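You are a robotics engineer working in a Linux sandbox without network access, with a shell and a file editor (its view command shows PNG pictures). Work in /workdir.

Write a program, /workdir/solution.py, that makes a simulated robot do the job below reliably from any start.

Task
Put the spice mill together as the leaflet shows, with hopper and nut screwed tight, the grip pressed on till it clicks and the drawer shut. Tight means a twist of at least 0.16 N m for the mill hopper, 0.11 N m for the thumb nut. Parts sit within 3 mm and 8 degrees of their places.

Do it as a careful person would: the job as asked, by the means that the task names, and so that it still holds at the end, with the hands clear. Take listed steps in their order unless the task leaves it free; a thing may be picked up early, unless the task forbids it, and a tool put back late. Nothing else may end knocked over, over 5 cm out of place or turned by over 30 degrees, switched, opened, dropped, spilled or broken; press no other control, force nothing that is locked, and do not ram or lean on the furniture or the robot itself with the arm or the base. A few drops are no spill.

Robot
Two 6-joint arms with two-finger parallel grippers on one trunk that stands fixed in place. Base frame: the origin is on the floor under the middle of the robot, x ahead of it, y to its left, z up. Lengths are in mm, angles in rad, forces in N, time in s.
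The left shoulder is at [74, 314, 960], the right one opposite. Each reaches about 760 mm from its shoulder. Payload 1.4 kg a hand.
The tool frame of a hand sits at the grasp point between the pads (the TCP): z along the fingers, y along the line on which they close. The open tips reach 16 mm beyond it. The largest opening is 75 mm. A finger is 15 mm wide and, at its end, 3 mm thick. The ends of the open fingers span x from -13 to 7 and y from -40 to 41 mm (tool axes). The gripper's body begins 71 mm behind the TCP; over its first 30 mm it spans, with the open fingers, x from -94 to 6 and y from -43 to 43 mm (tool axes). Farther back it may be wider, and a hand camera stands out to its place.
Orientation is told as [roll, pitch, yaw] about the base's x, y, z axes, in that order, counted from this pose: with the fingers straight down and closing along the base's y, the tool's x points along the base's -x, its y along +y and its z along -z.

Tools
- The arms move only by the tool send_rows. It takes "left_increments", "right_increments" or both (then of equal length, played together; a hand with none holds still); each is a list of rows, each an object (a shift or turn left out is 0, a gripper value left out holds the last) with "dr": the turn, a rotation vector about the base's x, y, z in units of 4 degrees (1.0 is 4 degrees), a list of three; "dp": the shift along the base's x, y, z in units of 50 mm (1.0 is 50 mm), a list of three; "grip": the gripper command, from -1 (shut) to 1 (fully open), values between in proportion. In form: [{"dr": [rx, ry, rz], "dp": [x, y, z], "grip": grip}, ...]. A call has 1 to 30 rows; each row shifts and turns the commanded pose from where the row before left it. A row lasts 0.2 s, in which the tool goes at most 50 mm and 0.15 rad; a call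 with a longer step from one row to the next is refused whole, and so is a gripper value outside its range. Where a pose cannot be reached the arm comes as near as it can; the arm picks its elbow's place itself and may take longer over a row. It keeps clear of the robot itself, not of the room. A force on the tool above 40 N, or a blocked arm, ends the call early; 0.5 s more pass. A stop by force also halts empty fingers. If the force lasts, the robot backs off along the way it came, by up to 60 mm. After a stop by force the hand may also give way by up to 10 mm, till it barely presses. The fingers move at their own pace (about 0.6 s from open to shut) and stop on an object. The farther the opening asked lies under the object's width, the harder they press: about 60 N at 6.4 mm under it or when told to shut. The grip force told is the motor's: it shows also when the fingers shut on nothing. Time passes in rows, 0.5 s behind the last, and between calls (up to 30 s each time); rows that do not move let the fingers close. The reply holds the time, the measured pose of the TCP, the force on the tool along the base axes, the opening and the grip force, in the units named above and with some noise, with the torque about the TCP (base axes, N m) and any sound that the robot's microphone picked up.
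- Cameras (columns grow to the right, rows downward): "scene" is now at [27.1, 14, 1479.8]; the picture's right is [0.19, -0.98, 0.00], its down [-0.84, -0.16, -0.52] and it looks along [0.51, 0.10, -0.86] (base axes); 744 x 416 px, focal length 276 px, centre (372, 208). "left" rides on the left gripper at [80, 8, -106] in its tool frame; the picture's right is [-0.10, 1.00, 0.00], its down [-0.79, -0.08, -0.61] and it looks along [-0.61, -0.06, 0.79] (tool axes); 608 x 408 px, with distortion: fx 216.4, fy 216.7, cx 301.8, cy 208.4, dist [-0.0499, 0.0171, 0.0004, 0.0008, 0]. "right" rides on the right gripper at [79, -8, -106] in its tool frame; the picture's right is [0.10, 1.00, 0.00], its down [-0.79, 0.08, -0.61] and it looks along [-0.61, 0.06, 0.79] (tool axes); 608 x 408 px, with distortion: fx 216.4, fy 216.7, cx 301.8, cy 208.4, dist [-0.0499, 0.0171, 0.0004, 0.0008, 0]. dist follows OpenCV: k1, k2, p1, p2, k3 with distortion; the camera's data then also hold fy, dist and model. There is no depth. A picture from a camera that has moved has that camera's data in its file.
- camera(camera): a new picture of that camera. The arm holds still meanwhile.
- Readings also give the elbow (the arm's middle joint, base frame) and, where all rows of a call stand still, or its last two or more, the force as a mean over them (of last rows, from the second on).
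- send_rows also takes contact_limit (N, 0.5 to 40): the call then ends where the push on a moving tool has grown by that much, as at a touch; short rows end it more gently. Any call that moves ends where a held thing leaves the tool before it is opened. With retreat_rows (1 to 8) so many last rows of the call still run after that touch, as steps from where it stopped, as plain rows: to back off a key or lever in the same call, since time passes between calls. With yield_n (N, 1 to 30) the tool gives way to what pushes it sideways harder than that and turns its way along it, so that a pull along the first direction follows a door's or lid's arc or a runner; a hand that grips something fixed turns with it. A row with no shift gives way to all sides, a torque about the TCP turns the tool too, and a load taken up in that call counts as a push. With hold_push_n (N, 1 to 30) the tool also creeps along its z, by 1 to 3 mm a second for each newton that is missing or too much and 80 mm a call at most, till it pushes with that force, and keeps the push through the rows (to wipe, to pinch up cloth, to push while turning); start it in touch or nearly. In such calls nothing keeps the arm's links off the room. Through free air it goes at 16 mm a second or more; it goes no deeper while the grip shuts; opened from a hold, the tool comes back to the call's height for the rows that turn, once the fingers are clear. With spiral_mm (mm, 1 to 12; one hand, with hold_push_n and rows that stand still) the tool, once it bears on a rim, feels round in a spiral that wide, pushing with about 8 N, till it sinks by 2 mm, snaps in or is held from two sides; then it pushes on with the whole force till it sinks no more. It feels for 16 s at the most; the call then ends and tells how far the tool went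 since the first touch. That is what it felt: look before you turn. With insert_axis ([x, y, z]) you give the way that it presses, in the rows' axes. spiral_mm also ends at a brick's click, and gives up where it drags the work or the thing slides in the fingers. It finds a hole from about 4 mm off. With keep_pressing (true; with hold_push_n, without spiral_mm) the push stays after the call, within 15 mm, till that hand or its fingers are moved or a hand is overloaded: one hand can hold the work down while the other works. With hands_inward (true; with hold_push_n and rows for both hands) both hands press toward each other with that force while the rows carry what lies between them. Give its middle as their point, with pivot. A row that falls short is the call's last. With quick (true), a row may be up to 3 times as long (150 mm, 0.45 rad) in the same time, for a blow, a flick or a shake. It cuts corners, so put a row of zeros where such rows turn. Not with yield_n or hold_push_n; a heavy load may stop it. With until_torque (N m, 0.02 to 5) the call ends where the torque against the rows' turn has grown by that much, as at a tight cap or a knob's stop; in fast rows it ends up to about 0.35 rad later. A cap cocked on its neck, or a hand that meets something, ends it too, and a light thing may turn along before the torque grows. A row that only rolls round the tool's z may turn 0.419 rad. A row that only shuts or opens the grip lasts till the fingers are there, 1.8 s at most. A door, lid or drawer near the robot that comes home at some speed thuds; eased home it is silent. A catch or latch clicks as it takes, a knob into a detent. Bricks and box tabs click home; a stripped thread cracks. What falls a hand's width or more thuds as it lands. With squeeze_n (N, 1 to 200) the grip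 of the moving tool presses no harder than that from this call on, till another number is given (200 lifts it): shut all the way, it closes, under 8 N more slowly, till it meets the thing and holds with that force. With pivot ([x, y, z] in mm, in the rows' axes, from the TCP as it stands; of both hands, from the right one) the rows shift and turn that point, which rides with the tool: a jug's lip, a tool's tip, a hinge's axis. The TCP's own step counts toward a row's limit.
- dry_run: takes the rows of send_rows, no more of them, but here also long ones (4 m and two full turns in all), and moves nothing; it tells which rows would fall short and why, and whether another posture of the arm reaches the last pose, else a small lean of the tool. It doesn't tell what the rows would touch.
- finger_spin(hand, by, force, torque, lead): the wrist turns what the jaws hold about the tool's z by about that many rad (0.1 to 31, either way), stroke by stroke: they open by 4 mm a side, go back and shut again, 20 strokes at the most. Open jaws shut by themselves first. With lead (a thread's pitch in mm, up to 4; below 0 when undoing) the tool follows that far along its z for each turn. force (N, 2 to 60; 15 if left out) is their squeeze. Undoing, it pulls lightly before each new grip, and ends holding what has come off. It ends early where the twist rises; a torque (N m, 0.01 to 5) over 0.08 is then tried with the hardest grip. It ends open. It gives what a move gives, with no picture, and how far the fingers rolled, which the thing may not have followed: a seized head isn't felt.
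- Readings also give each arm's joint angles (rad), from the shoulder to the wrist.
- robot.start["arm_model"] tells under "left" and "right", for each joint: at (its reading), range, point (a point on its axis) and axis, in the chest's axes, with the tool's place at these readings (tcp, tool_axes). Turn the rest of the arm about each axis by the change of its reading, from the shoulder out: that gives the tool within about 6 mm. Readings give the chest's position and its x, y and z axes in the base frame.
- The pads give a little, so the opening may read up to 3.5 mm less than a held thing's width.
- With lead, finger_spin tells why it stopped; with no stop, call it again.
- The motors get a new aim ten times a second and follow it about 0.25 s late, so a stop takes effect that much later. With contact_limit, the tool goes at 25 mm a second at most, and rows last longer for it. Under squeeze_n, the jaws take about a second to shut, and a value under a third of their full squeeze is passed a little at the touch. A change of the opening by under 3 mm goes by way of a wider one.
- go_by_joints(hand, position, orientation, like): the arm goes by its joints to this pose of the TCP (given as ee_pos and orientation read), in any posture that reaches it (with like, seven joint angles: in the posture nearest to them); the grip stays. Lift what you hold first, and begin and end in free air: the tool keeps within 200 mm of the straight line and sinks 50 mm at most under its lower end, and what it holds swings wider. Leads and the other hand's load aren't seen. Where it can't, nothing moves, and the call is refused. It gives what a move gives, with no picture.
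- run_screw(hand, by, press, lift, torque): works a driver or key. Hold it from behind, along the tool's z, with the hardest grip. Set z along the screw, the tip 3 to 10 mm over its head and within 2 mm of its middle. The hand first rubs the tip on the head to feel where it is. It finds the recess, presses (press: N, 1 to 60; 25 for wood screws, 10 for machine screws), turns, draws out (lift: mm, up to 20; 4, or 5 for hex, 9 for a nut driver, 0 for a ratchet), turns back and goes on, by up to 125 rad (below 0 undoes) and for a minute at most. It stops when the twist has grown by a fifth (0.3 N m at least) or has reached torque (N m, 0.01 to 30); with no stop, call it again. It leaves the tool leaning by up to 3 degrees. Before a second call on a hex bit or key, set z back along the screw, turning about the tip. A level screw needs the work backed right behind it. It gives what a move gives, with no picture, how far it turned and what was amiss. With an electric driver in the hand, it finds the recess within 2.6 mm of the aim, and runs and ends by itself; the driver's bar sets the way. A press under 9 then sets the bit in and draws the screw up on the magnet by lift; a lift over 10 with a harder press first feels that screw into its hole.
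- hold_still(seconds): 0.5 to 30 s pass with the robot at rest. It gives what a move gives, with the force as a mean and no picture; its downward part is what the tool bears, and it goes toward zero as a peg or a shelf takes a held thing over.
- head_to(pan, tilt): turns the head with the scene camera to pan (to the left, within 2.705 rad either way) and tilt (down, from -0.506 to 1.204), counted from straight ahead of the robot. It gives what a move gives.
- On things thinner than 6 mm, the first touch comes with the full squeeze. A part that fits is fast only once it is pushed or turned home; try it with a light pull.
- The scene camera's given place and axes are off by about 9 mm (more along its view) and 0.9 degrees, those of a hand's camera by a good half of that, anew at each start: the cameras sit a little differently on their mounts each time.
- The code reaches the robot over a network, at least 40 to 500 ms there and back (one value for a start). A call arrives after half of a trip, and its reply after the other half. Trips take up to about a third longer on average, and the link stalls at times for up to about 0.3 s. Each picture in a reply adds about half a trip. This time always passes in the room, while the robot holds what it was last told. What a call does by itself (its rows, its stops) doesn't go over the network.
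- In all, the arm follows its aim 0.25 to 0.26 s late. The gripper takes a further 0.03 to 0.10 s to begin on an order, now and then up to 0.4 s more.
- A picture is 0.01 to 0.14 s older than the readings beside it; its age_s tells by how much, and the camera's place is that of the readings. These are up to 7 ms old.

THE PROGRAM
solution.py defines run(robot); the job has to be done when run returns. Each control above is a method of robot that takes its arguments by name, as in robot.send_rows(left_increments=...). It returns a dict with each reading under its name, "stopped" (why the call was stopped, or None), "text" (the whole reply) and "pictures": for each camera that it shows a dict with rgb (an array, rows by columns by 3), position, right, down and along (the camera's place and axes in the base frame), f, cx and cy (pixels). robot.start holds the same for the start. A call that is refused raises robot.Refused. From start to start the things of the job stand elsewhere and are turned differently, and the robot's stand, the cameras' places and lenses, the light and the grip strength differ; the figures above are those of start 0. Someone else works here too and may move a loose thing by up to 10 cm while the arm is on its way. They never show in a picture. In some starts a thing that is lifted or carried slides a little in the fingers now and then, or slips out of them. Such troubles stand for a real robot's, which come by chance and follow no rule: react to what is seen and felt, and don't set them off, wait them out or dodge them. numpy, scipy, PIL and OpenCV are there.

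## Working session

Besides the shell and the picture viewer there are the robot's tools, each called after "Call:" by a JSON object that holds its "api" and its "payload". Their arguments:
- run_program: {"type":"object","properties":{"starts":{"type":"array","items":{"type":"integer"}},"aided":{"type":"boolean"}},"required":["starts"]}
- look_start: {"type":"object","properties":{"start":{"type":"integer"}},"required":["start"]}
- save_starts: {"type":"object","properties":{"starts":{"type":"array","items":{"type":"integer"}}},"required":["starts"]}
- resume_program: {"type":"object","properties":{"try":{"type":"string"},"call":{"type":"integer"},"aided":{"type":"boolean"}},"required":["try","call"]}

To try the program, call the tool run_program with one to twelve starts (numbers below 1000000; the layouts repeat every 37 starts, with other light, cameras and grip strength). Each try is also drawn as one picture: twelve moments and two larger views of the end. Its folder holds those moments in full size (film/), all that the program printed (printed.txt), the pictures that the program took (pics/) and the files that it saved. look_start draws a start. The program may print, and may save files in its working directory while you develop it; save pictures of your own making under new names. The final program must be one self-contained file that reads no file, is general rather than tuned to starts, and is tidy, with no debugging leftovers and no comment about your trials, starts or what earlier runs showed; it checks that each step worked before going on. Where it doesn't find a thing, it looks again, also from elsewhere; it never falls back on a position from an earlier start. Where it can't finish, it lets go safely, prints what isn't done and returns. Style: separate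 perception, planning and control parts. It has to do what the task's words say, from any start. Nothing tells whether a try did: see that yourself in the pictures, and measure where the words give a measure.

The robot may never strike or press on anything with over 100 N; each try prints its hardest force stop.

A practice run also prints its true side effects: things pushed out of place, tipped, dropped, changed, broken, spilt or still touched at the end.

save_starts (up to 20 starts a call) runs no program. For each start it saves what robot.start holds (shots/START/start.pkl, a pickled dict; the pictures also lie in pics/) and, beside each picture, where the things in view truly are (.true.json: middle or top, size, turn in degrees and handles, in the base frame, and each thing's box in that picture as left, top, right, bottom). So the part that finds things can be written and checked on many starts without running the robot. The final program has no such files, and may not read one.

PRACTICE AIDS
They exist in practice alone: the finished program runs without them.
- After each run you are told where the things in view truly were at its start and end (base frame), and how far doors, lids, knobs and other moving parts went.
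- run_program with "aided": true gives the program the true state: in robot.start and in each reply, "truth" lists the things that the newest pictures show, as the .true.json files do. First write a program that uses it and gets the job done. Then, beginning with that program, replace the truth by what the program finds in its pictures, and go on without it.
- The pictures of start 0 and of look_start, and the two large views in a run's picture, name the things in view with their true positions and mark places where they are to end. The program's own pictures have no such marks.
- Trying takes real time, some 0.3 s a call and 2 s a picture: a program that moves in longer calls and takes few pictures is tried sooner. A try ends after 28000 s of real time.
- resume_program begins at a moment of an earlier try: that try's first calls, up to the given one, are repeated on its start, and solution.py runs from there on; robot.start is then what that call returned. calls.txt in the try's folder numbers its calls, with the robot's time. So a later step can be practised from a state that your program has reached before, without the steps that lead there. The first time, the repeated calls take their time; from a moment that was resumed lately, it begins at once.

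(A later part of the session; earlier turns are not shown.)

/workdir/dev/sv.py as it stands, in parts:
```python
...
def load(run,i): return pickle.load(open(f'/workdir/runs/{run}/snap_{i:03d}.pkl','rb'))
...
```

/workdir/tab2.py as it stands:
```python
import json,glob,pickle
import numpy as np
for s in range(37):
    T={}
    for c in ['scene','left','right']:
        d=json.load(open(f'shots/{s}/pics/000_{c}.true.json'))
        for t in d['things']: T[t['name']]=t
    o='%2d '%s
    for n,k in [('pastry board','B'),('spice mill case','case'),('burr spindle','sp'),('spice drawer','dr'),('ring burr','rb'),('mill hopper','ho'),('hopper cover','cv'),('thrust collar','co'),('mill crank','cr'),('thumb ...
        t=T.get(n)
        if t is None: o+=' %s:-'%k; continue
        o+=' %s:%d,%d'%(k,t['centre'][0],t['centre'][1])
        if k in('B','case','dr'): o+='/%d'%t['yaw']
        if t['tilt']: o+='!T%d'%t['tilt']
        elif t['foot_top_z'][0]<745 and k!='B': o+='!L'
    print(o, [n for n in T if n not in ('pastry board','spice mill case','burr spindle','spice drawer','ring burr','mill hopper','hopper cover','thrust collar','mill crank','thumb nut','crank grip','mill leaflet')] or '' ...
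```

```bash
cd /workdir; cat dev/kin.py; echo ------; cat dev/ex.py | head -250; echo; python3 tab2.py | head -80
```

```text
import numpy as np, pickle, os
from scipy.spatial.transform import Rotation as Rot
DOWN=np.diag([-1.,1,-1])
BASE={'left':np.array([60.,300,960]),'right':np.array([60.,-300,960])}
L1=264.;L2=np.hypot(245,60);A2=np.arctan2(60,245)
LO=np.array([-2.5,-1.536,0.24,-1.536,-1.536,-2.059]);HI=np.array([2.5,2.059,3.054,1.536,1.536,2.059])
def rv(v): return Rot.from_rotvec(v).as_matrix()
def lg(R): return Rot.from_matrix(R).as_rotvec()
def rx(a): return rv([a,0,0])
def ry(a): return rv([0,a,0])
def rz(a): return rv([0,0,a])
def T(R=np.eye(3),p=(0,0,0)):
    M=np.eye(4);M[:3,:3]=R;M[:3,3]=p;return M
inv=np.linalg.inv
def fk(h,q):
    a,q2,q3,q4,ph,ps=q
    e=np.array([20,0,0])+ry(q2)@[0,0,L1]
    j4=e+ry(q2+q3-np.pi/2)@[245,0,60]
    th=q2+q3+q4-np.pi
    w=j4+ry(th)@[0,0,-74]
    R=ry(th)@rx(ph)@rz(ps)@DOWN
    p=w+R@[44,0,166.27]
    return T(rz(a)@R,BASE[h]+rz(a)@p)
def ik(h,M):
    R=M[:3,:3];w=M[:3,3]-R@[44,0,166.27]-BASE[h]
    a=np.arctan2(w[1],w[0]);w=rz(-a)@w
    th,ph,ps=Rot.from_matrix(rz(-a)@R@DOWN).as_euler('YXZ')
    j=w+ry(th)@[0,0,74]-[20,0,0]
    d=np.hypot(j[0],j[2])
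    c=(d*d-L1*L1-L2*L2)/(2*L1*L2)
    if abs(c)>1: return None
    b=np.arccos(c)
    q2=np.arctan2(j[0],j[2])-np.arctan2(L2*np.sin(b),L1+L2*np.cos(b))
    q3=b+A2
    return np.array([a,q2,q3,th+np.pi-q2-q3,ph,ps])
def ok(h,M,m=0.05):
    q=ik(h,M)
    return q is not None and (q>LO+m).all() and (q<HI-m).all() and q[2]>0.55
def qread(r,h):
    j=r[h+'_joint angles'];s=1 if h=='left' else -1
    return np.array([-s*j[0],j[1],j[3],j[4],s*(j[5]-np.pi/2),s*j[6]])
def pread(r,h):
    return T(Rot.from_euler('xyz',r[h+'_orientation']).as_matrix()@DOWN,r[h+'_ee_pos'])
def tool(p,yaw=0,pitch=0,roll=0):
    return T(rz(yaw)@ry(-pitch)@rx(roll)@DOWN,p)
class Dev:
    def __init__(s,robot):
        s.robot=robot;s.r=robot.start;s.cmd={h:pread(s.r,h) for h in BASE};s.n=0;s.truth={}
        s.note(s.r)
    def note(s,r):
        for t in r.get('truth') or []: s.truth[t['name']]=t
    def pose(s,h): return pread(s.r,h)
    def show(s,h,tag=''):
        r=s.r;print(tag,'t',r['time'],r[h+'_ee_pos'],r[h+'_orientation'],'F',r[h+'_ft_force'],'M',r[h+'_torque'],'gap',r[h+'_finger_gap'],r[h+'_grip_force'],r['stopped'],{k:v for k,v in r.items() if not k.startswith(('left_','right_','chest','head','stops so','left joints','right joints')) and k not in('text','pictures','truth','time','stopped','arm_model')} or '')
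    def rows(s,h,rows,**kw):
        for i in range(0,len(rows),30):
            s.r=s.robot.send_rows(**{h+'_increments':rows[i:i+30]},**kw)
            if s.r['stopped']:
                s.show(h,'STOP');s.cmd[h]=s.pose(h);return False
        return True
    def path(s,h,Ms,step=45,**kw):
        rows=[];c=s.cmd[h]
        for M in Ms:
            dp=M[:3,3]-c[:3,3];dr=lg(M[:3,:3]@c[:3,:3].T)
            n=max(1,int(np.ceil(max(np.linalg.norm(dp)/step,np.linalg.norm(dr)/0.14))))
            rows+=[dict(dp=(dp/n/50).tolist(),dr=(np.degrees(dr)/n/4).tolist())]*n
            c=M
        s.cmd[h]=c
        return s.rows(h,rows,**kw)
    def line(s,h,M,**kw): return s.path(h,[M],**kw)
    def jpath(s,h,A,B):
        qa,qb=ik(h,A),ik(h,B)
        n=max(1,int(np.ceil(max(np.abs(qa-qb).max()/0.1,np.linalg.norm(A[:3,3]-B[:3,3])/40))))
        return [fk(h,qa+(qb-qa)*k/n) for k in range(1,n+1)]
    def go(s,h,M,z=None):
        if not ok(h,M,0.0): print('unreachable',M[:3,3],ik(h,M));return False
        c=s.cmd[h]
        if z is None: return s.path(h,s.jpath(h,c,M))
        def up(X):
            Y=X.copy();Y[2,3]=max(z,X[2,3])
            for k in range(40):
                if ok(h,Y,0.0): break
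                d=Y[:3,3]-BASE[h];ax=np.cross(d,[0,0,1]);Y[:3,:3]=rv(0.04*ax/np.linalg.norm(ax))@Y[:3,:3]
            return Y
        A,B=up(c),up(M)
        return s.path(h,s.jpath(h,c,A)+s.jpath(h,A,B)+s.jpath(h,B,M))
    def shift(s,h,d,**kw):
        M=s.cmd[h].copy();M[:3,3]+=d;return s.line(h,M,**kw)
    def grip(s,h,gap,**kw):
        return s.rows(h,[dict(grip=float(np.clip(gap/37.5-1,-1,1)))],**kw)
    def snap(s,h,tag=''):
        r=s.robot.camera(camera=h);s.note(r)
        d=dict(pic=r['pictures'][h],cam=h,read={k:v for k,v in s.r.items() if k!='pictures'},truth=dict(s.truth),tag=tag,cmd=dict(s.cmd))
        pickle.dump(d,open('snap_%03d.pkl'%s.n,'wb'));print('snap',s.n,h,tag);s.n+=1
        return d
def camtool(h,eye,target,yaw=None,off=0.25):
    """tool pose with the camera at eye and target `off` rad from the camera's axis, on the free side of the picture"""
    d=np.array(target,float)-eye;yaw=np.arctan2(d[1],d[0]) if yaw is None else yaw
    pitch=np.arctan2(np.hypot(d[0],d[1]),-d[2])-0.656+off
    M=tool([0,0,0],yaw,pitch);M[:3,3]=eye-M[:3,:3]@[80,8 if h=='left' else -8,-106]
    return M
def hand_pts(h,gap=75):
    P=[]
    for s in(-1,1):
        for t in np.linspace(0,1,6):
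            for x in (7,-13-70*t):
                for y in (gap/2,gap/2+3+25*t): P.append([x,s*y,16-87*t])
    for x in(-94,-44,6):
        for y in(-50,0,50): P.append([x,y,-71])
    c=np.array([80,8 if h=='left' else -8,-106]);d=np.array([-.79,0,-.61]);a=np.array([-.61,0,.79])
    for i in(-22,0,22):
        for j in(-22,0,22):
            for k in(3,-25): P.append(c+[0,i,0]+j*d+k*a)
    return np.array(P,float)
def clear(h,M,truth,gap=75,m=10):
    P=hand_pts(h,gap)@M[:3,:3].T+M[:3,3]
    if P[:,2].min()<752+m: return False
    for n,t in truth.items():
        if n in('pastry board','mill leaflet'): continue
        L=(P-t['centre'])@rz(np.radians(t['yaw']))
        if ((np.abs(L[:,0])<t['size'][0]/2+m)&(np.abs(L[:,1])<t['size'][1]/2+m)&(P[:,2]<t['foot_top_z'][1]+m)).any(): return False
    x0=truth['burr spindle']['centre'][0]+117
    if (P[:,0]>x0+(P[:,2]-740)*0.25-20).any(): return False
    return True
------
from kin import *
import time
np.set_printoptions(precision=2,suppress=True,linewidth=200)
Z=np.array([0,0,1.]);norm=np.linalg.norm
CAL=pickle.load(open('/workdir/dev/cal.pkl','rb'))
def tau(h,q):
    a,q2,q3,q4,ph,ps=q;A=rz(a);B=BASE[h];X,Y,Z=np.eye(3)
    s=np.array([20.,0,0]);e=s+ry(q2)@[0,0,264];j4=e+ry(q2+q3-np.pi/2)@[245,0,60];th=q2+q3+q4-np.pi;w=j4+ry(th)@[0,0,-74]
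    Rr=ry(th)@rx(ph)@rz(ps)@DOWN
    pts=np.array([B,B+A@s,B+A@e,B+A@j4,B+A@w,B+A@w]);ax=np.array([Z,A@Y,A@Y,A@Y,A@ry(th)@X,A@ry(th)@rx(ph)@Z])
    coms=[(1.0,B+A@(s+e)/2,1),(0.8,B+A@(e+j4)/2,2),(0.4,B+A@(j4+w)/2,3),(0.35,B+A@w,4),(0.7,B+A@(w+Rr@[15,0,60]),5)]
    return np.array([sum(m*9.81e-3*np.cross(c-pts[j],-Z)@ax[j] for m,c,k in coms if k>=j) for j in range(6)])
def sh(M,d):
    N=M.copy();N[:3,3]+=d;return N
def spin(M,c,a):
    return T(rz(a),np.array(c)-rz(a)@c)@M
def radial(h,p): return np.arctan2(p[1]-BASE[h][1],p[0]-BASE[h][0])
def gp(p,yaw,pitch,depth=8):
    M=tool(p,yaw,pitch);M[:3,3]-=depth*M[:3,2];return M
class Cal(Dev):
    def __init__(s,robot,start):
        super().__init__(robot);s.x={h:CAL[start,h] for h in BASE};s.band={h:np.radians([.15,.4,.4,.3,.2,.25]) for h in BASE}
        s.logf='/workdir/dev/log_%d.pkl'%start
        if s.r['time']>0 and os.path.exists(s.logf):
            f=open(s.logf,'rb');best=None;key=np.r_[s.r['left_ee_pos'],s.r['right_ee_pos'],s.r['time']]
            try:
                while True:
                    k,c,t=pickle.load(f);d=norm(k-key)
                    if best is None or d<=best[0]: best=d,c,t
            except EOFError: pass
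            print('resumed',best[0]);s.cmd=best[1];s.truth={**best[2],**s.truth}
    def log(s): pickle.dump((np.r_[s.r['left_ee_pos'],s.r['right_ee_pos'],s.r['time']],dict(s.cmd),dict(s.truth)),open(s.logf,'ab'))
    def rows(s,h,rows,**kw):
        k=super().rows(h,rows,**kw);s.log();return k
    def off(s,h,q): return s.x[h][:6]+s.x[h][15:]*tau(h,q)
    def q(s,h): return ik(h,s.pose(h))
    def true(s,h): q=s.q(h);return fk(h,q+s.off(h,q))
    def qc(s,h,M): q=ik(h,M);return q-s.off(h,q-s.off(h,q))
    def c(s,h,M): return fk(h,s.qc(h,M))
    def aim(s,h): q=ik(h,s.cmd[h]);return fk(h,q+s.off(h,q))
    def goto(s,h,M,z=None): return s.go(h,s.c(h,M),z)
    def lin(s,h,M,**kw): return s.path(h,[s.c(h,M)],**kw)
    def lins(s,h,Ms,**kw): return s.path(h,[s.c(h,M) for M in Ms],**kw)
    def settle(s,h,M,n=4,tol=0.3,v=False):
        qt=s.qc(h,M);tl=tol/np.array([450,450,350,240,170,100])
        for i in range(n):
            e=qt-s.q(h);qc=ik(h,s.cmd[h]);lag=qc-s.q(h)
            if v: print('  settle',i,s.true(h)[:3,3]-M[:3,3],np.degrees(e),np.degrees(lag))
            if norm(s.true(h)[:3,3]-M[:3,3])<tol: break
            lead=np.where(np.sign(e)==np.sign(lag),np.maximum(np.abs(lag),0.5*s.band[h]),0.7*s.band[h])*np.sign(e)
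            s.path(h,[fk(h,np.where(np.abs(e)>tl,qt+lead,qc))])
        if v: print('  settled',s.true(h)[:3,3]-M[:3,3])
    def snap(s,h,tag=''):
        r=s.robot.camera(camera=h);s.note(r)
        d=dict(pic=r['pictures'][h],cam=h,read={k:v for k,v in s.r.items() if k!='pictures'},truth=dict(s.truth),tag=tag,cmd=dict(s.cmd))
        pickle.dump(d,open('snap_%03d.pkl'%s.n,'wb'));s.n+=1
        return d
    def where(s,name,cam='scene'):
        s.snap(cam,name);t=s.truth[name];print('  #%d'%(s.n-1),name,t['centre'],'yaw',t['yaw'],'tilt',t['tilt'],t['foot_top_z'],{k:v for k,v in t.items() if k not in('name','centre','size','yaw','tilt','foot_top_z')} or '')
        return np.array(t['centre'])
    def say(s,h,tag=''):
        r=s.r;print(tag,'t',r['time'],s.true(h)[:3,3].round(1),'lag',(s.cmd[h][:3,3]-s.pose(h)[:3,3]).round(1),'F',r[h+'_ft_force'],'M',r[h+'_torque'],'gap',r[h+'_finger_gap'],r[h+'_grip_force'],r['stopped'] or '',{k:v for k,v in r.items() if not k.startswith(('left_','right_','chest','head','stops so','left joints','right joints')) and k not in('text','pictures','truth','time','stopped','arm_model')} or '')
    show=say
    def axis(s):
        t=s.truth['spice mill case'];c=np.array(t['centre']);c[2]=t['foot_top_z'][0]
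        return c+rz(np.radians(t['yaw']))@[0,5,0]
    def park(s,h): s.goto(h,tool([250,450 if h=='left' else -450,1000]),z=1000)
    def pick(s,h,name,z,pitch,yaw=None,gap=75,squeeze=40,depth=8):
        c=s.where(name);p=np.r_[c[:2],s.truth[name]['foot_top_z'][0]+z]
        M=gp(p,radial(h,p) if yaw is None else yaw,pitch,depth)
        s.grip(h,gap);s.goto(h,sh(M,[0,0,70]),z=950);s.lin(h,M);s.settle(h,M,v=True)
        s.grip(h,0,squeeze_n=squeeze);s.say(h,'gripped');s.lin(h,sh(M,[0,0,max(60,910-M[2,3])]));c=s.where(name,h)
        return inv(s.true(h))@np.r_[c,1]
    def save(s,tag): pickle.dump((s.cmd,s.truth),open('/workdir/dev/st_%s.pkl'%tag,'wb'))
    def load(s,tag): s.cmd,s.truth=pickle.load(open('/workdir/dev/st_%s.pkl'%tag,'rb'))
def at(c,o,yaw,P):
    M=tool([0,0,0],yaw,P);M[:3,3]=c-M[:3,:3]@o[:3];return M

 0  B:- case:469,102/-90 sp:514,262 dr:375,-104/106 rb:568,323 ho:397,443!T16 cv:573,419 co:273,277 cr:427,-213 nu:500,-77 gr:585,-146 
 1  B:424,173/-90 case:469,173/-90 sp:514,333 dr:340,23/-90 rb:424,320 ho:435,429 cv:321,482 co:361,301 cr:507,-33 nu:346,238 gr:310,-142 
 2  B:466,-77/-89 case:511,-76/-89 sp:554,84 dr:357,-409/-40!T13 rb:349,216 ho:433,104 cv:356,-29 co:471,181 cr:576,-267 nu:343,-117 gr:464,-304 
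 3  B:354,102/-90 case:399,102/-90 sp:444,262 dr:300,-2/-133 rb:249,407 ho:294,352 cv:421,350 co:245,223 cr:429,-68 nu:390,-218 gr:243,-30 
 4  B:424,31/-90 case:469,31/-90 sp:514,191 dr:355,-150/74 rb:508,340 ho:431,238 cv:355,175 co:508,424!L cr:571,-189 nu:462,-284 gr:467,-212 
 5  B:466,63/-90 case:511,63/-90 sp:556,223 dr:407,-132/38 rb:593,373 ho:512,303 cv:346,176 co:452,416!L cr:544,-128 nu:531,-240 gr:360,-197 
 6  B:460,66/-90 case:505,66/-90 sp:550,226 dr:375,-84/-90 rb:337,370 ho:448,239 cv:385,172 co:492,396!T33 cr:525,-127 nu:381,-276!L gr:506,-221 
 7  B:424,31/-90 case:469,31/-90 sp:514,191 dr:507,-304/130!T10 rb:292,268 ho:366,221 cv:464,365!T20 co:377,358!T43 cr:329,96 nu:337,-301!L gr:424,-167 
 8  B:460,-4/-90 case:505,-4/-90 sp:550,156 dr:576,-238/2 rb:337,34 ho:451,296 cv:534,252 co:452,135 cr:455,-361!L nu:406,-109 gr:363,-136 
 9  B:389,-4/-90 case:365,-126/42 sp:479,156 dr:474,-322/61 rb:423,328!T26 ho:299,50 cv:501,235 co:359,177 cr:339,-362!T8 nu:261,-214 gr:497,-185 
10  B:424,-40/-90 case:469,-40/-90 sp:514,120 dr:426,-224/-113 rb:465,217 ho:342,248 cv:340,78 co:399,330!L cr:538,-302 nu:403,-310 gr:396,-392!T78 
11  B:458,134/-90 case:417,16/61 sp:548,294 dr:540,-194/148!T10 rb:530,363 ho:403,449 cv:428,240 co:360,127 cr:625,-98 nu:401,-149 gr:318,-120 
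12  B:424,31/-90 case:469,31/-90 sp:514,191 dr:335,-100/71 rb:416,243 ho:344,338 cv:463,375!T15 co:314,157 cr:393,-314!T11 nu:288,-176 gr:497,-274 
13  B:424,31/-90 case:469,31/-90 sp:514,191 dr:333,-90/-77 rb:457,233 ho:420,314 cv:367,203 co:320,313 cr:535,-211 nu:493,-129 gr:404,-273 
14  B:460,-4/-90 case:505,-4/-90 sp:550,156 dr:357,-110/150 rb:329,282 ho:530,284 cv:476,192 co:396,330!T90 cr:598,-264 nu:444,-223 gr:372,-413!T78 
15  B:460,66/-90 case:505,66/-90 sp:550,226 dr:384,-74/47 rb:454,253 ho:339,307 cv:398,190 co:319,145 cr:550,-192 nu:528,-272!L gr:395,-349!T78 
16  B:429,98/-90 case:474,98/-90 sp:519,258 dr:344,-52/-90 rb:333,428!T30 ho:436,436!T17 cv:455,309 co:373,353 cr:346,173 nu:497,-206 gr:460,-247!L 
17  B:393,207/-90 case:438,207/-90 sp:483,367 dr:316,59/-173 rb:522,475 ho:390,520 cv:276,446 co:261,139 cr:527,26 nu:458,-149!T180 gr:292,256 
18  B:424,31/-90 case:469,31/-90 sp:514,191 dr:363,-120/-45 rb:361,373!T18 ho:556,344 cv:326,138 co:281,320 cr:521,-168 nu:363,-252 gr:402,-321!L 
19  B:354,173/-90 case:399,173/-90 sp:444,333 dr:248,32/48 rb:275,486 ho:278,319 cv:375,513!T16 co:238,258 cr:396,-17 nu:298,-103 gr:221,193 
20  B:460,-4/-90 case:505,-4/-90 sp:550,156 dr:389,-347/145!T8 rb:394,301 ho:636,305!T17 cv:336,104 co:374,-88 cr:532,-302 nu:472,-259 gr:309,-29 
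21  B:460,137/-90 case:505,137/-90 sp:550,297 dr:438,-52/47 rb:619,390 ho:512,379 cv:359,241 co:463,505!L cr:416,-207!T10 nu:379,82 gr:539,-134 
22  B:389,66/-90 case:434,66/-90 sp:479,226 dr:327,-43/-124 rb:506,384 ho:385,398!T23 cv:369,216 co:272,206 cr:504,-148 nu:397,-240 gr:412,-143 
23  B:424,173/-90 case:469,173/-90 sp:514,333 dr:346,-51/14 rb:434,437 ho:301,483 cv:586,479 co:286,278 cr:533,-137 nu:432,-172!T90 gr:327,-169!L 
24  B:460,66/-90 case:505,66/-90 sp:550,226 dr:384,-96/154 rb:332,187 ho:445,358 cv:364,274 co:638,329!T37 cr:518,-270!L nu:315,29 gr:602,-172 
25  B:530,-4/-90 case:575,-4/-90 sp:620,156 dr:694,-252/52 rb:535,247 ho:576,328!T22 cv:425,175 co:379,-25 cr:433,-340!T38 nu:385,-234 gr:530,-303 
26  B:392,137/-89 case:437,137/-89 sp:479,298 dr:294,-37/-121 rb:489,364 ho:341,320 cv:401,476!T17 co:433,327 cr:520,-114 nu:279,-209!L gr:252,180 
27  B:424,102/-90 case:469,102/-90 sp:514,262 dr:478,-235/163!T9 rb:484,380 ho:378,396 cv:404,252 co:433,335 cr:406,-158 nu:556,-105 gr:274,117 
28  B:- case:469,173/-90 sp:514,333 dr:424,-53/20 rb:539,455 ho:459,519!T14 cv:404,323 co:342,279 cr:529,-129 nu:555,-80 gr:273,-62 
29  B:389,137/-90 case:434,137/-90 sp:479,297 dr:304,-13/-90 rb:395,452 ho:363,286 cv:267,363 co:272,260 cr:495,-146 nu:516,-42 gr:470,-62 
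30  B:460,66/-90 case:505,66/-90 sp:550,226 dr:380,-66/-17 rb:583,294 ho:436,267 cv:366,146 co:378,225 cr:431,-226 nu:313,-182 gr:610,-163 
31  B:460,137/-90 case:505,137/-90 sp:550,297 dr:558,-65/-165 rb:552,487!L ho:472,414 cv:394,292 co:383,471!T90 cr:350,-195!T17 nu:422,-211!T90 gr:522,-165 
32  B:495,31/-90 case:540,31/-90 sp:585,191 dr:396,-145/35 rb:628,335 ho:411,342 cv:517,227 co:354,40 cr:471,-224 nu:407,102 gr:564,-272 
33  B:389,-75/-90 case:434,-75/-90 sp:479,85 dr:299,-404/-58!T14 rb:537,228 ho:398,145 cv:301,231 co:289,-29 cr:462,-410!T44 nu:474,-225 gr:269,-120 
34  B:389,66/-90 case:434,66/-90 sp:479,226 dr:345,-87/-127 rb:356,224 ho:473,370 cv:260,127 co:403,283 cr:434,-272!L nu:344,-289!L gr:472,-204 
35  B:390,62/-90 case:435,61/-90 sp:481,221 dr:320,-86/-160 rb:477,397!T22 ho:421,332 cv:299,138 co:568,352!T47 cr:509,-231 nu:289,-238 gr:389,-269!L 
36  B:460,-4/-90 case:505,-4/-90 sp:550,156 dr:407,-154/-145 rb:380,305 ho:473,193 cv:357,80 co:556,297 cr:525,-339!T12 nu:325,-251 gr:546,-188 
```

View /workdir/start0/pics/000_scene.png

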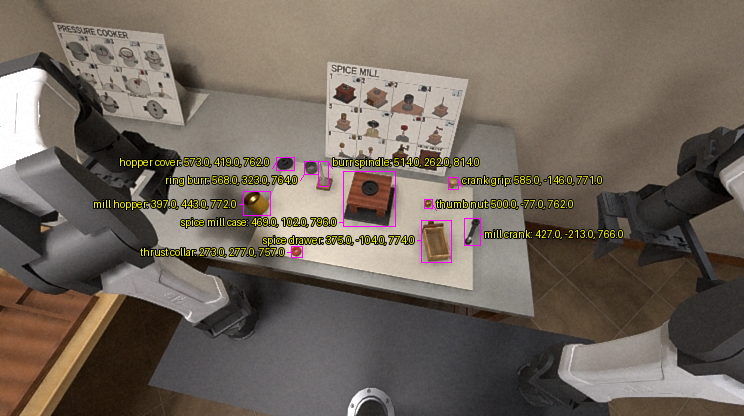

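```bash
cd /workdir; ls runs; ls runs/025_start37 runs/020* | head -60; cat dev/t_pal.py; cat dev/sv.py | head -40; python3 - <<'E'
import pickle
s=pickle.load(open('/workdir/shots/3/start.pkl','rb'))
print({k:(v if k not in('pictures','arm_model','text') else '...') for k,v in s.items()})
print({k:v for k,v in s['pictures']['left'].items() if k!='rgb'})
E
```

```text
002_start1
004_start0
005_start0
006_start9
007_start31
007_start32
008_start31
009_start13
009_start3
009_start34
009_start9
010_start13
011_start13
012_start13
013_start13
014_start13
015_start13
016_start13
017_start13
018_start13
019_start13
020_start13
021_start13
022_start13
023_start13
024_start13
025_start37
025_start39
025_start43
025_start44
025_start46
025_start47
025_start48
025_start51
025_start54
025_start60
025_start62
025_start68
runs/020_start13:
calls.txt
film
film.png
pics
printed.txt
snap_000.pkl
snap_001.pkl
snap_002.pkl
snap_003.pkl
snap_004.pkl
snap_005.pkl
snap_006.pkl
snap_007.pkl
snap_008.pkl
snap_009.pkl
snap_010.pkl
snap_011.pkl
snap_012.pkl
snap_013.pkl
solution.py

runs/025_start37:
calls.txt
film
film.png
pics
printed.txt
snap_000.pkl
snap_001.pkl
snap_002.pkl
snap_003.pkl
snap_004.pkl
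snap_005.pkl
snap_006.pkl
snap_007.pkl
snap_008.pkl
snap_009.pkl
snap_010.pkl
snap_011.pkl
snap_012.pkl
snap_013.pkl
snap_014.pkl
snap_015.pkl
snap_016.pkl
snap_017.pkl
snap_018.pkl
snap_019.pkl
solution.py
from t_cal import *
def truth_frame(C,d,name):
    T=d['truth']['spice mill case'];tc=pose(np.r_[T['centre'][:2],752],about(2,np.radians(T['yaw'])))@pose([0,5,0])
    W=C.places['case']@inv(tc);t=d['truth'][name];p=NAMES[name];R=about(2,np.radians(t['yaw']))
    F=pose(np.array(t['centre'])-R@p.shape.middle,R);F[2,3]=t['foot_top_z'][0]
    return W@F
if __name__=='__main__':
  out=[]
  for run in RUNS[int(sys.argv[1])::2]:
    C=calibrate(run,False);pickle.dump(C,open(f'cal_{run}.pkl','wb'));ws=[]
    for d in snaps(run):
        v=mkview(C,d);board=C.places['board'];ws.append(v.white.mean())
        things=[(CASE,C.places['case']),(BLOCK,board@BLOCK_ON_BOARD)];bad=[]
        for n,p in NAMES.items():
            F=truth_frame(C,d,n)
            if d['truth'][n]['tilt']==0: things.append((p.shape,F))
            else: bad.append((Shape(box((-70,70),(-70,70),(-5,60),UNKNOWN)),pose(apply(F,p.shape.middle)*[1,1,0]+740*Z)))
        good=[]
        for i,(s,F) in enumerate(things):
            c=apply(inv(v.frame)@F,s.middle)
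            if not v.open_to(c[None],[])[0] or (d['cam']!='scene' and norm(c)>380): bad.append((s,F));continue
            f=refine([(v,s,things[:i]+things[i+1:])],F,spread((3,3,2),(0.005,0.005,0.03)),(4,3,2,1.3,0.9))
            (good if f.support>0.6 else bad).append((s,f.frame))
        table=(Shape(box((-160,230),(-520,410),(-20,-12),SLATE)),board)
        allt=good+[(BOARD,board),table]+bad+[(LEAFLET,board)]
        H,W=v.rgb.shape[:2];px=np.mgrid[0:H,0:W][::-1].reshape(2,-1).T
        rays=v.rays(px);dep,_,mat,own=v.cast(allt,rays);ok=v.open_to(rays*np.minimum(dep,3000)[:,None]*0.98,[])
        M=np.where(ok&(own<len(good)+2)&(dep<900),mat+16*own,0).reshape(H,W)
        k=3 if d['cam']=='scene' else 5
        keep=(ndimage.minimum_filter(M,k-1)==ndimage.maximum_filter(M,k-1))&(M>0)
        ft=colour_features(cv2.GaussianBlur(v.rgb,(0,0),0.6),v.white)
        for m in np.unique(M[keep]):
            f=ft[keep&(M==m)];f=f[np.random.permutation(len(f))[:200]]
            s=allt[m//16][0];nm=[k for k,x in globals().items() if x is s and k.isupper()]
            out.append((run,d['cam'],m%16,nm[0] if nm else 'TABLE',f))
    print(run,np.array(ws).round(0))
  pickle.dump(out,open('pal%s.pkl'%sys.argv[1],'wb'))
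import sys,pickle,cv2,numpy as np
# sv.py out cols scale crop(run:idx[,idx]) ; crop = full | N (half size, centred on the tagged thing) | x,y,w,h
def load(run,i): return pickle.load(open(f'/workdir/runs/{run}/snap_{i:03d}.pkl','rb'))
def proj(p,X):
    C=np.array([p['right'],p['down'],p['along']]);x=C@(np.array(X)-p['position']);u=x[:2]/x[2]
    if 'dist' in p: r=u@u;u=u*(1+p['dist'][0]*r+p['dist'][1]*r*r)
    return u*p['f']+[p['cx'],p['cy']]
def tile(ims,cols,out):
    H=max(i.shape[0] for i in ims);W=max(i.shape[1] for i in ims)
    rows=(len(ims)+cols-1)//cols
    M=np.zeros((rows*H,cols*W,3),np.uint8)
    for k,i in enumerate(ims): M[k//cols*H:k//cols*H+i.shape[0],k%cols*W:k%cols*W+i.shape[1]]=i
    cv2.imwrite(out,M)
if __name__=='__main__':
    out,cols,sc,crop=sys.argv[1],int(sys.argv[2]),float(sys.argv[3]),sys.argv[4]
    ims=[]
    for a in sys.argv[5:]:
        run,idx=a.split(':')
        L=[]
        for t in idx.split(','):
            L+=list(range(int(t.split('-')[0]),int(t.split('-')[-1])+1))
        for i in L:
            d=load(run,i);im=d['pic']['rgb'][:,:,::-1]
            if ',' in crop:
                x,y,w,h=map(int,crop.split(','));im=im[y:y+h,x:x+w]
            elif crop!='full':
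                n=int(crop);tag=d['tag'] if d['tag']!='case' else 'spice mill case'
                u=proj(d['pic'],d['truth'][tag]['centre']).astype(int)
                u=np.clip(u,n,np.array(im.shape[1::-1])-n);im=im[u[1]-n:u[1]+n,u[0]-n:u[0]+n]
            if d['cam']!='scene': im=im[::-1,::-1]
            im=(255*(im/255.)**0.8).astype(np.uint8)
            im=cv2.resize(im,None,fx=sc,fy=sc,interpolation=cv2.INTER_CUBIC if sc>1 else cv2.INTER_AREA)
            cv2.putText(im,f'{i} {d["tag"]}',(4,14),0,0.5,(0,255,255),1);ims.append(im)
    tile(ims,cols,out)
{'stopped': None, 'text': '...', 'time': 0.0, 'left_ee_pos': [323.1, 295.5, 999.7], 'left_orientation': [0.004, 0.002, 0.0], 'left_ft_force': [0.6, -0.1, 0.2], 'left_torque': [0.04, 0.03, 0.0], 'left_finger_gap': 74.9, 'left_grip_force': 0.0, 'left_joint angles': [0.016, 0.136, 0.0, 1.602, 1.403, 1.574, 0.016], 'left_elbow': [115.9, 299.0, 1222.0], 'right_ee_pos': [272.0, -24.4, 998.4], 'right_orientation': [0.003, 0.0, 0.002], 'right_ft_force': [-0.3, 0.1, 0.7], 'right_torque': [-0.02, 0.04, 0.04], 'right_finger_gap': 74.9, 'right_grip_force': 0.1, 'right_joint angles': [0.822, 0.414, 0.0, 1.251, 1.475, 1.569, 0.82], 'right_elbow': [146.2, -207.9, 1201.8], 'chest position': [0.1, 0.0, 960.0], 'chest axes': [[1.0, 0.0, 0.0], [0.0, 1.0, 0.0], [0.0, 0.0, 1.0]], 'head pan, tilt': [0.244, 1.101], 'pictures': '...', 'arm_model': '...'}
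{'position': array([ 243.2,  302.7, 1105.4]), 'right': array([0.0986, 0.9951, 0.0013]), 'down': array([ 0.7887, -0.0789,  0.6097]), 'along': array([ 0.6068, -0.0591, -0.7926]), 'f': 216.4, 'cx': 301.8, 'cy': 208.4, 'fy': 216.7, 'dist': array([-0.0499,  0.0171,  0.0004,  0.0008,  0.    ]), 'model': 'radial', 'age_s': 0.038}
```

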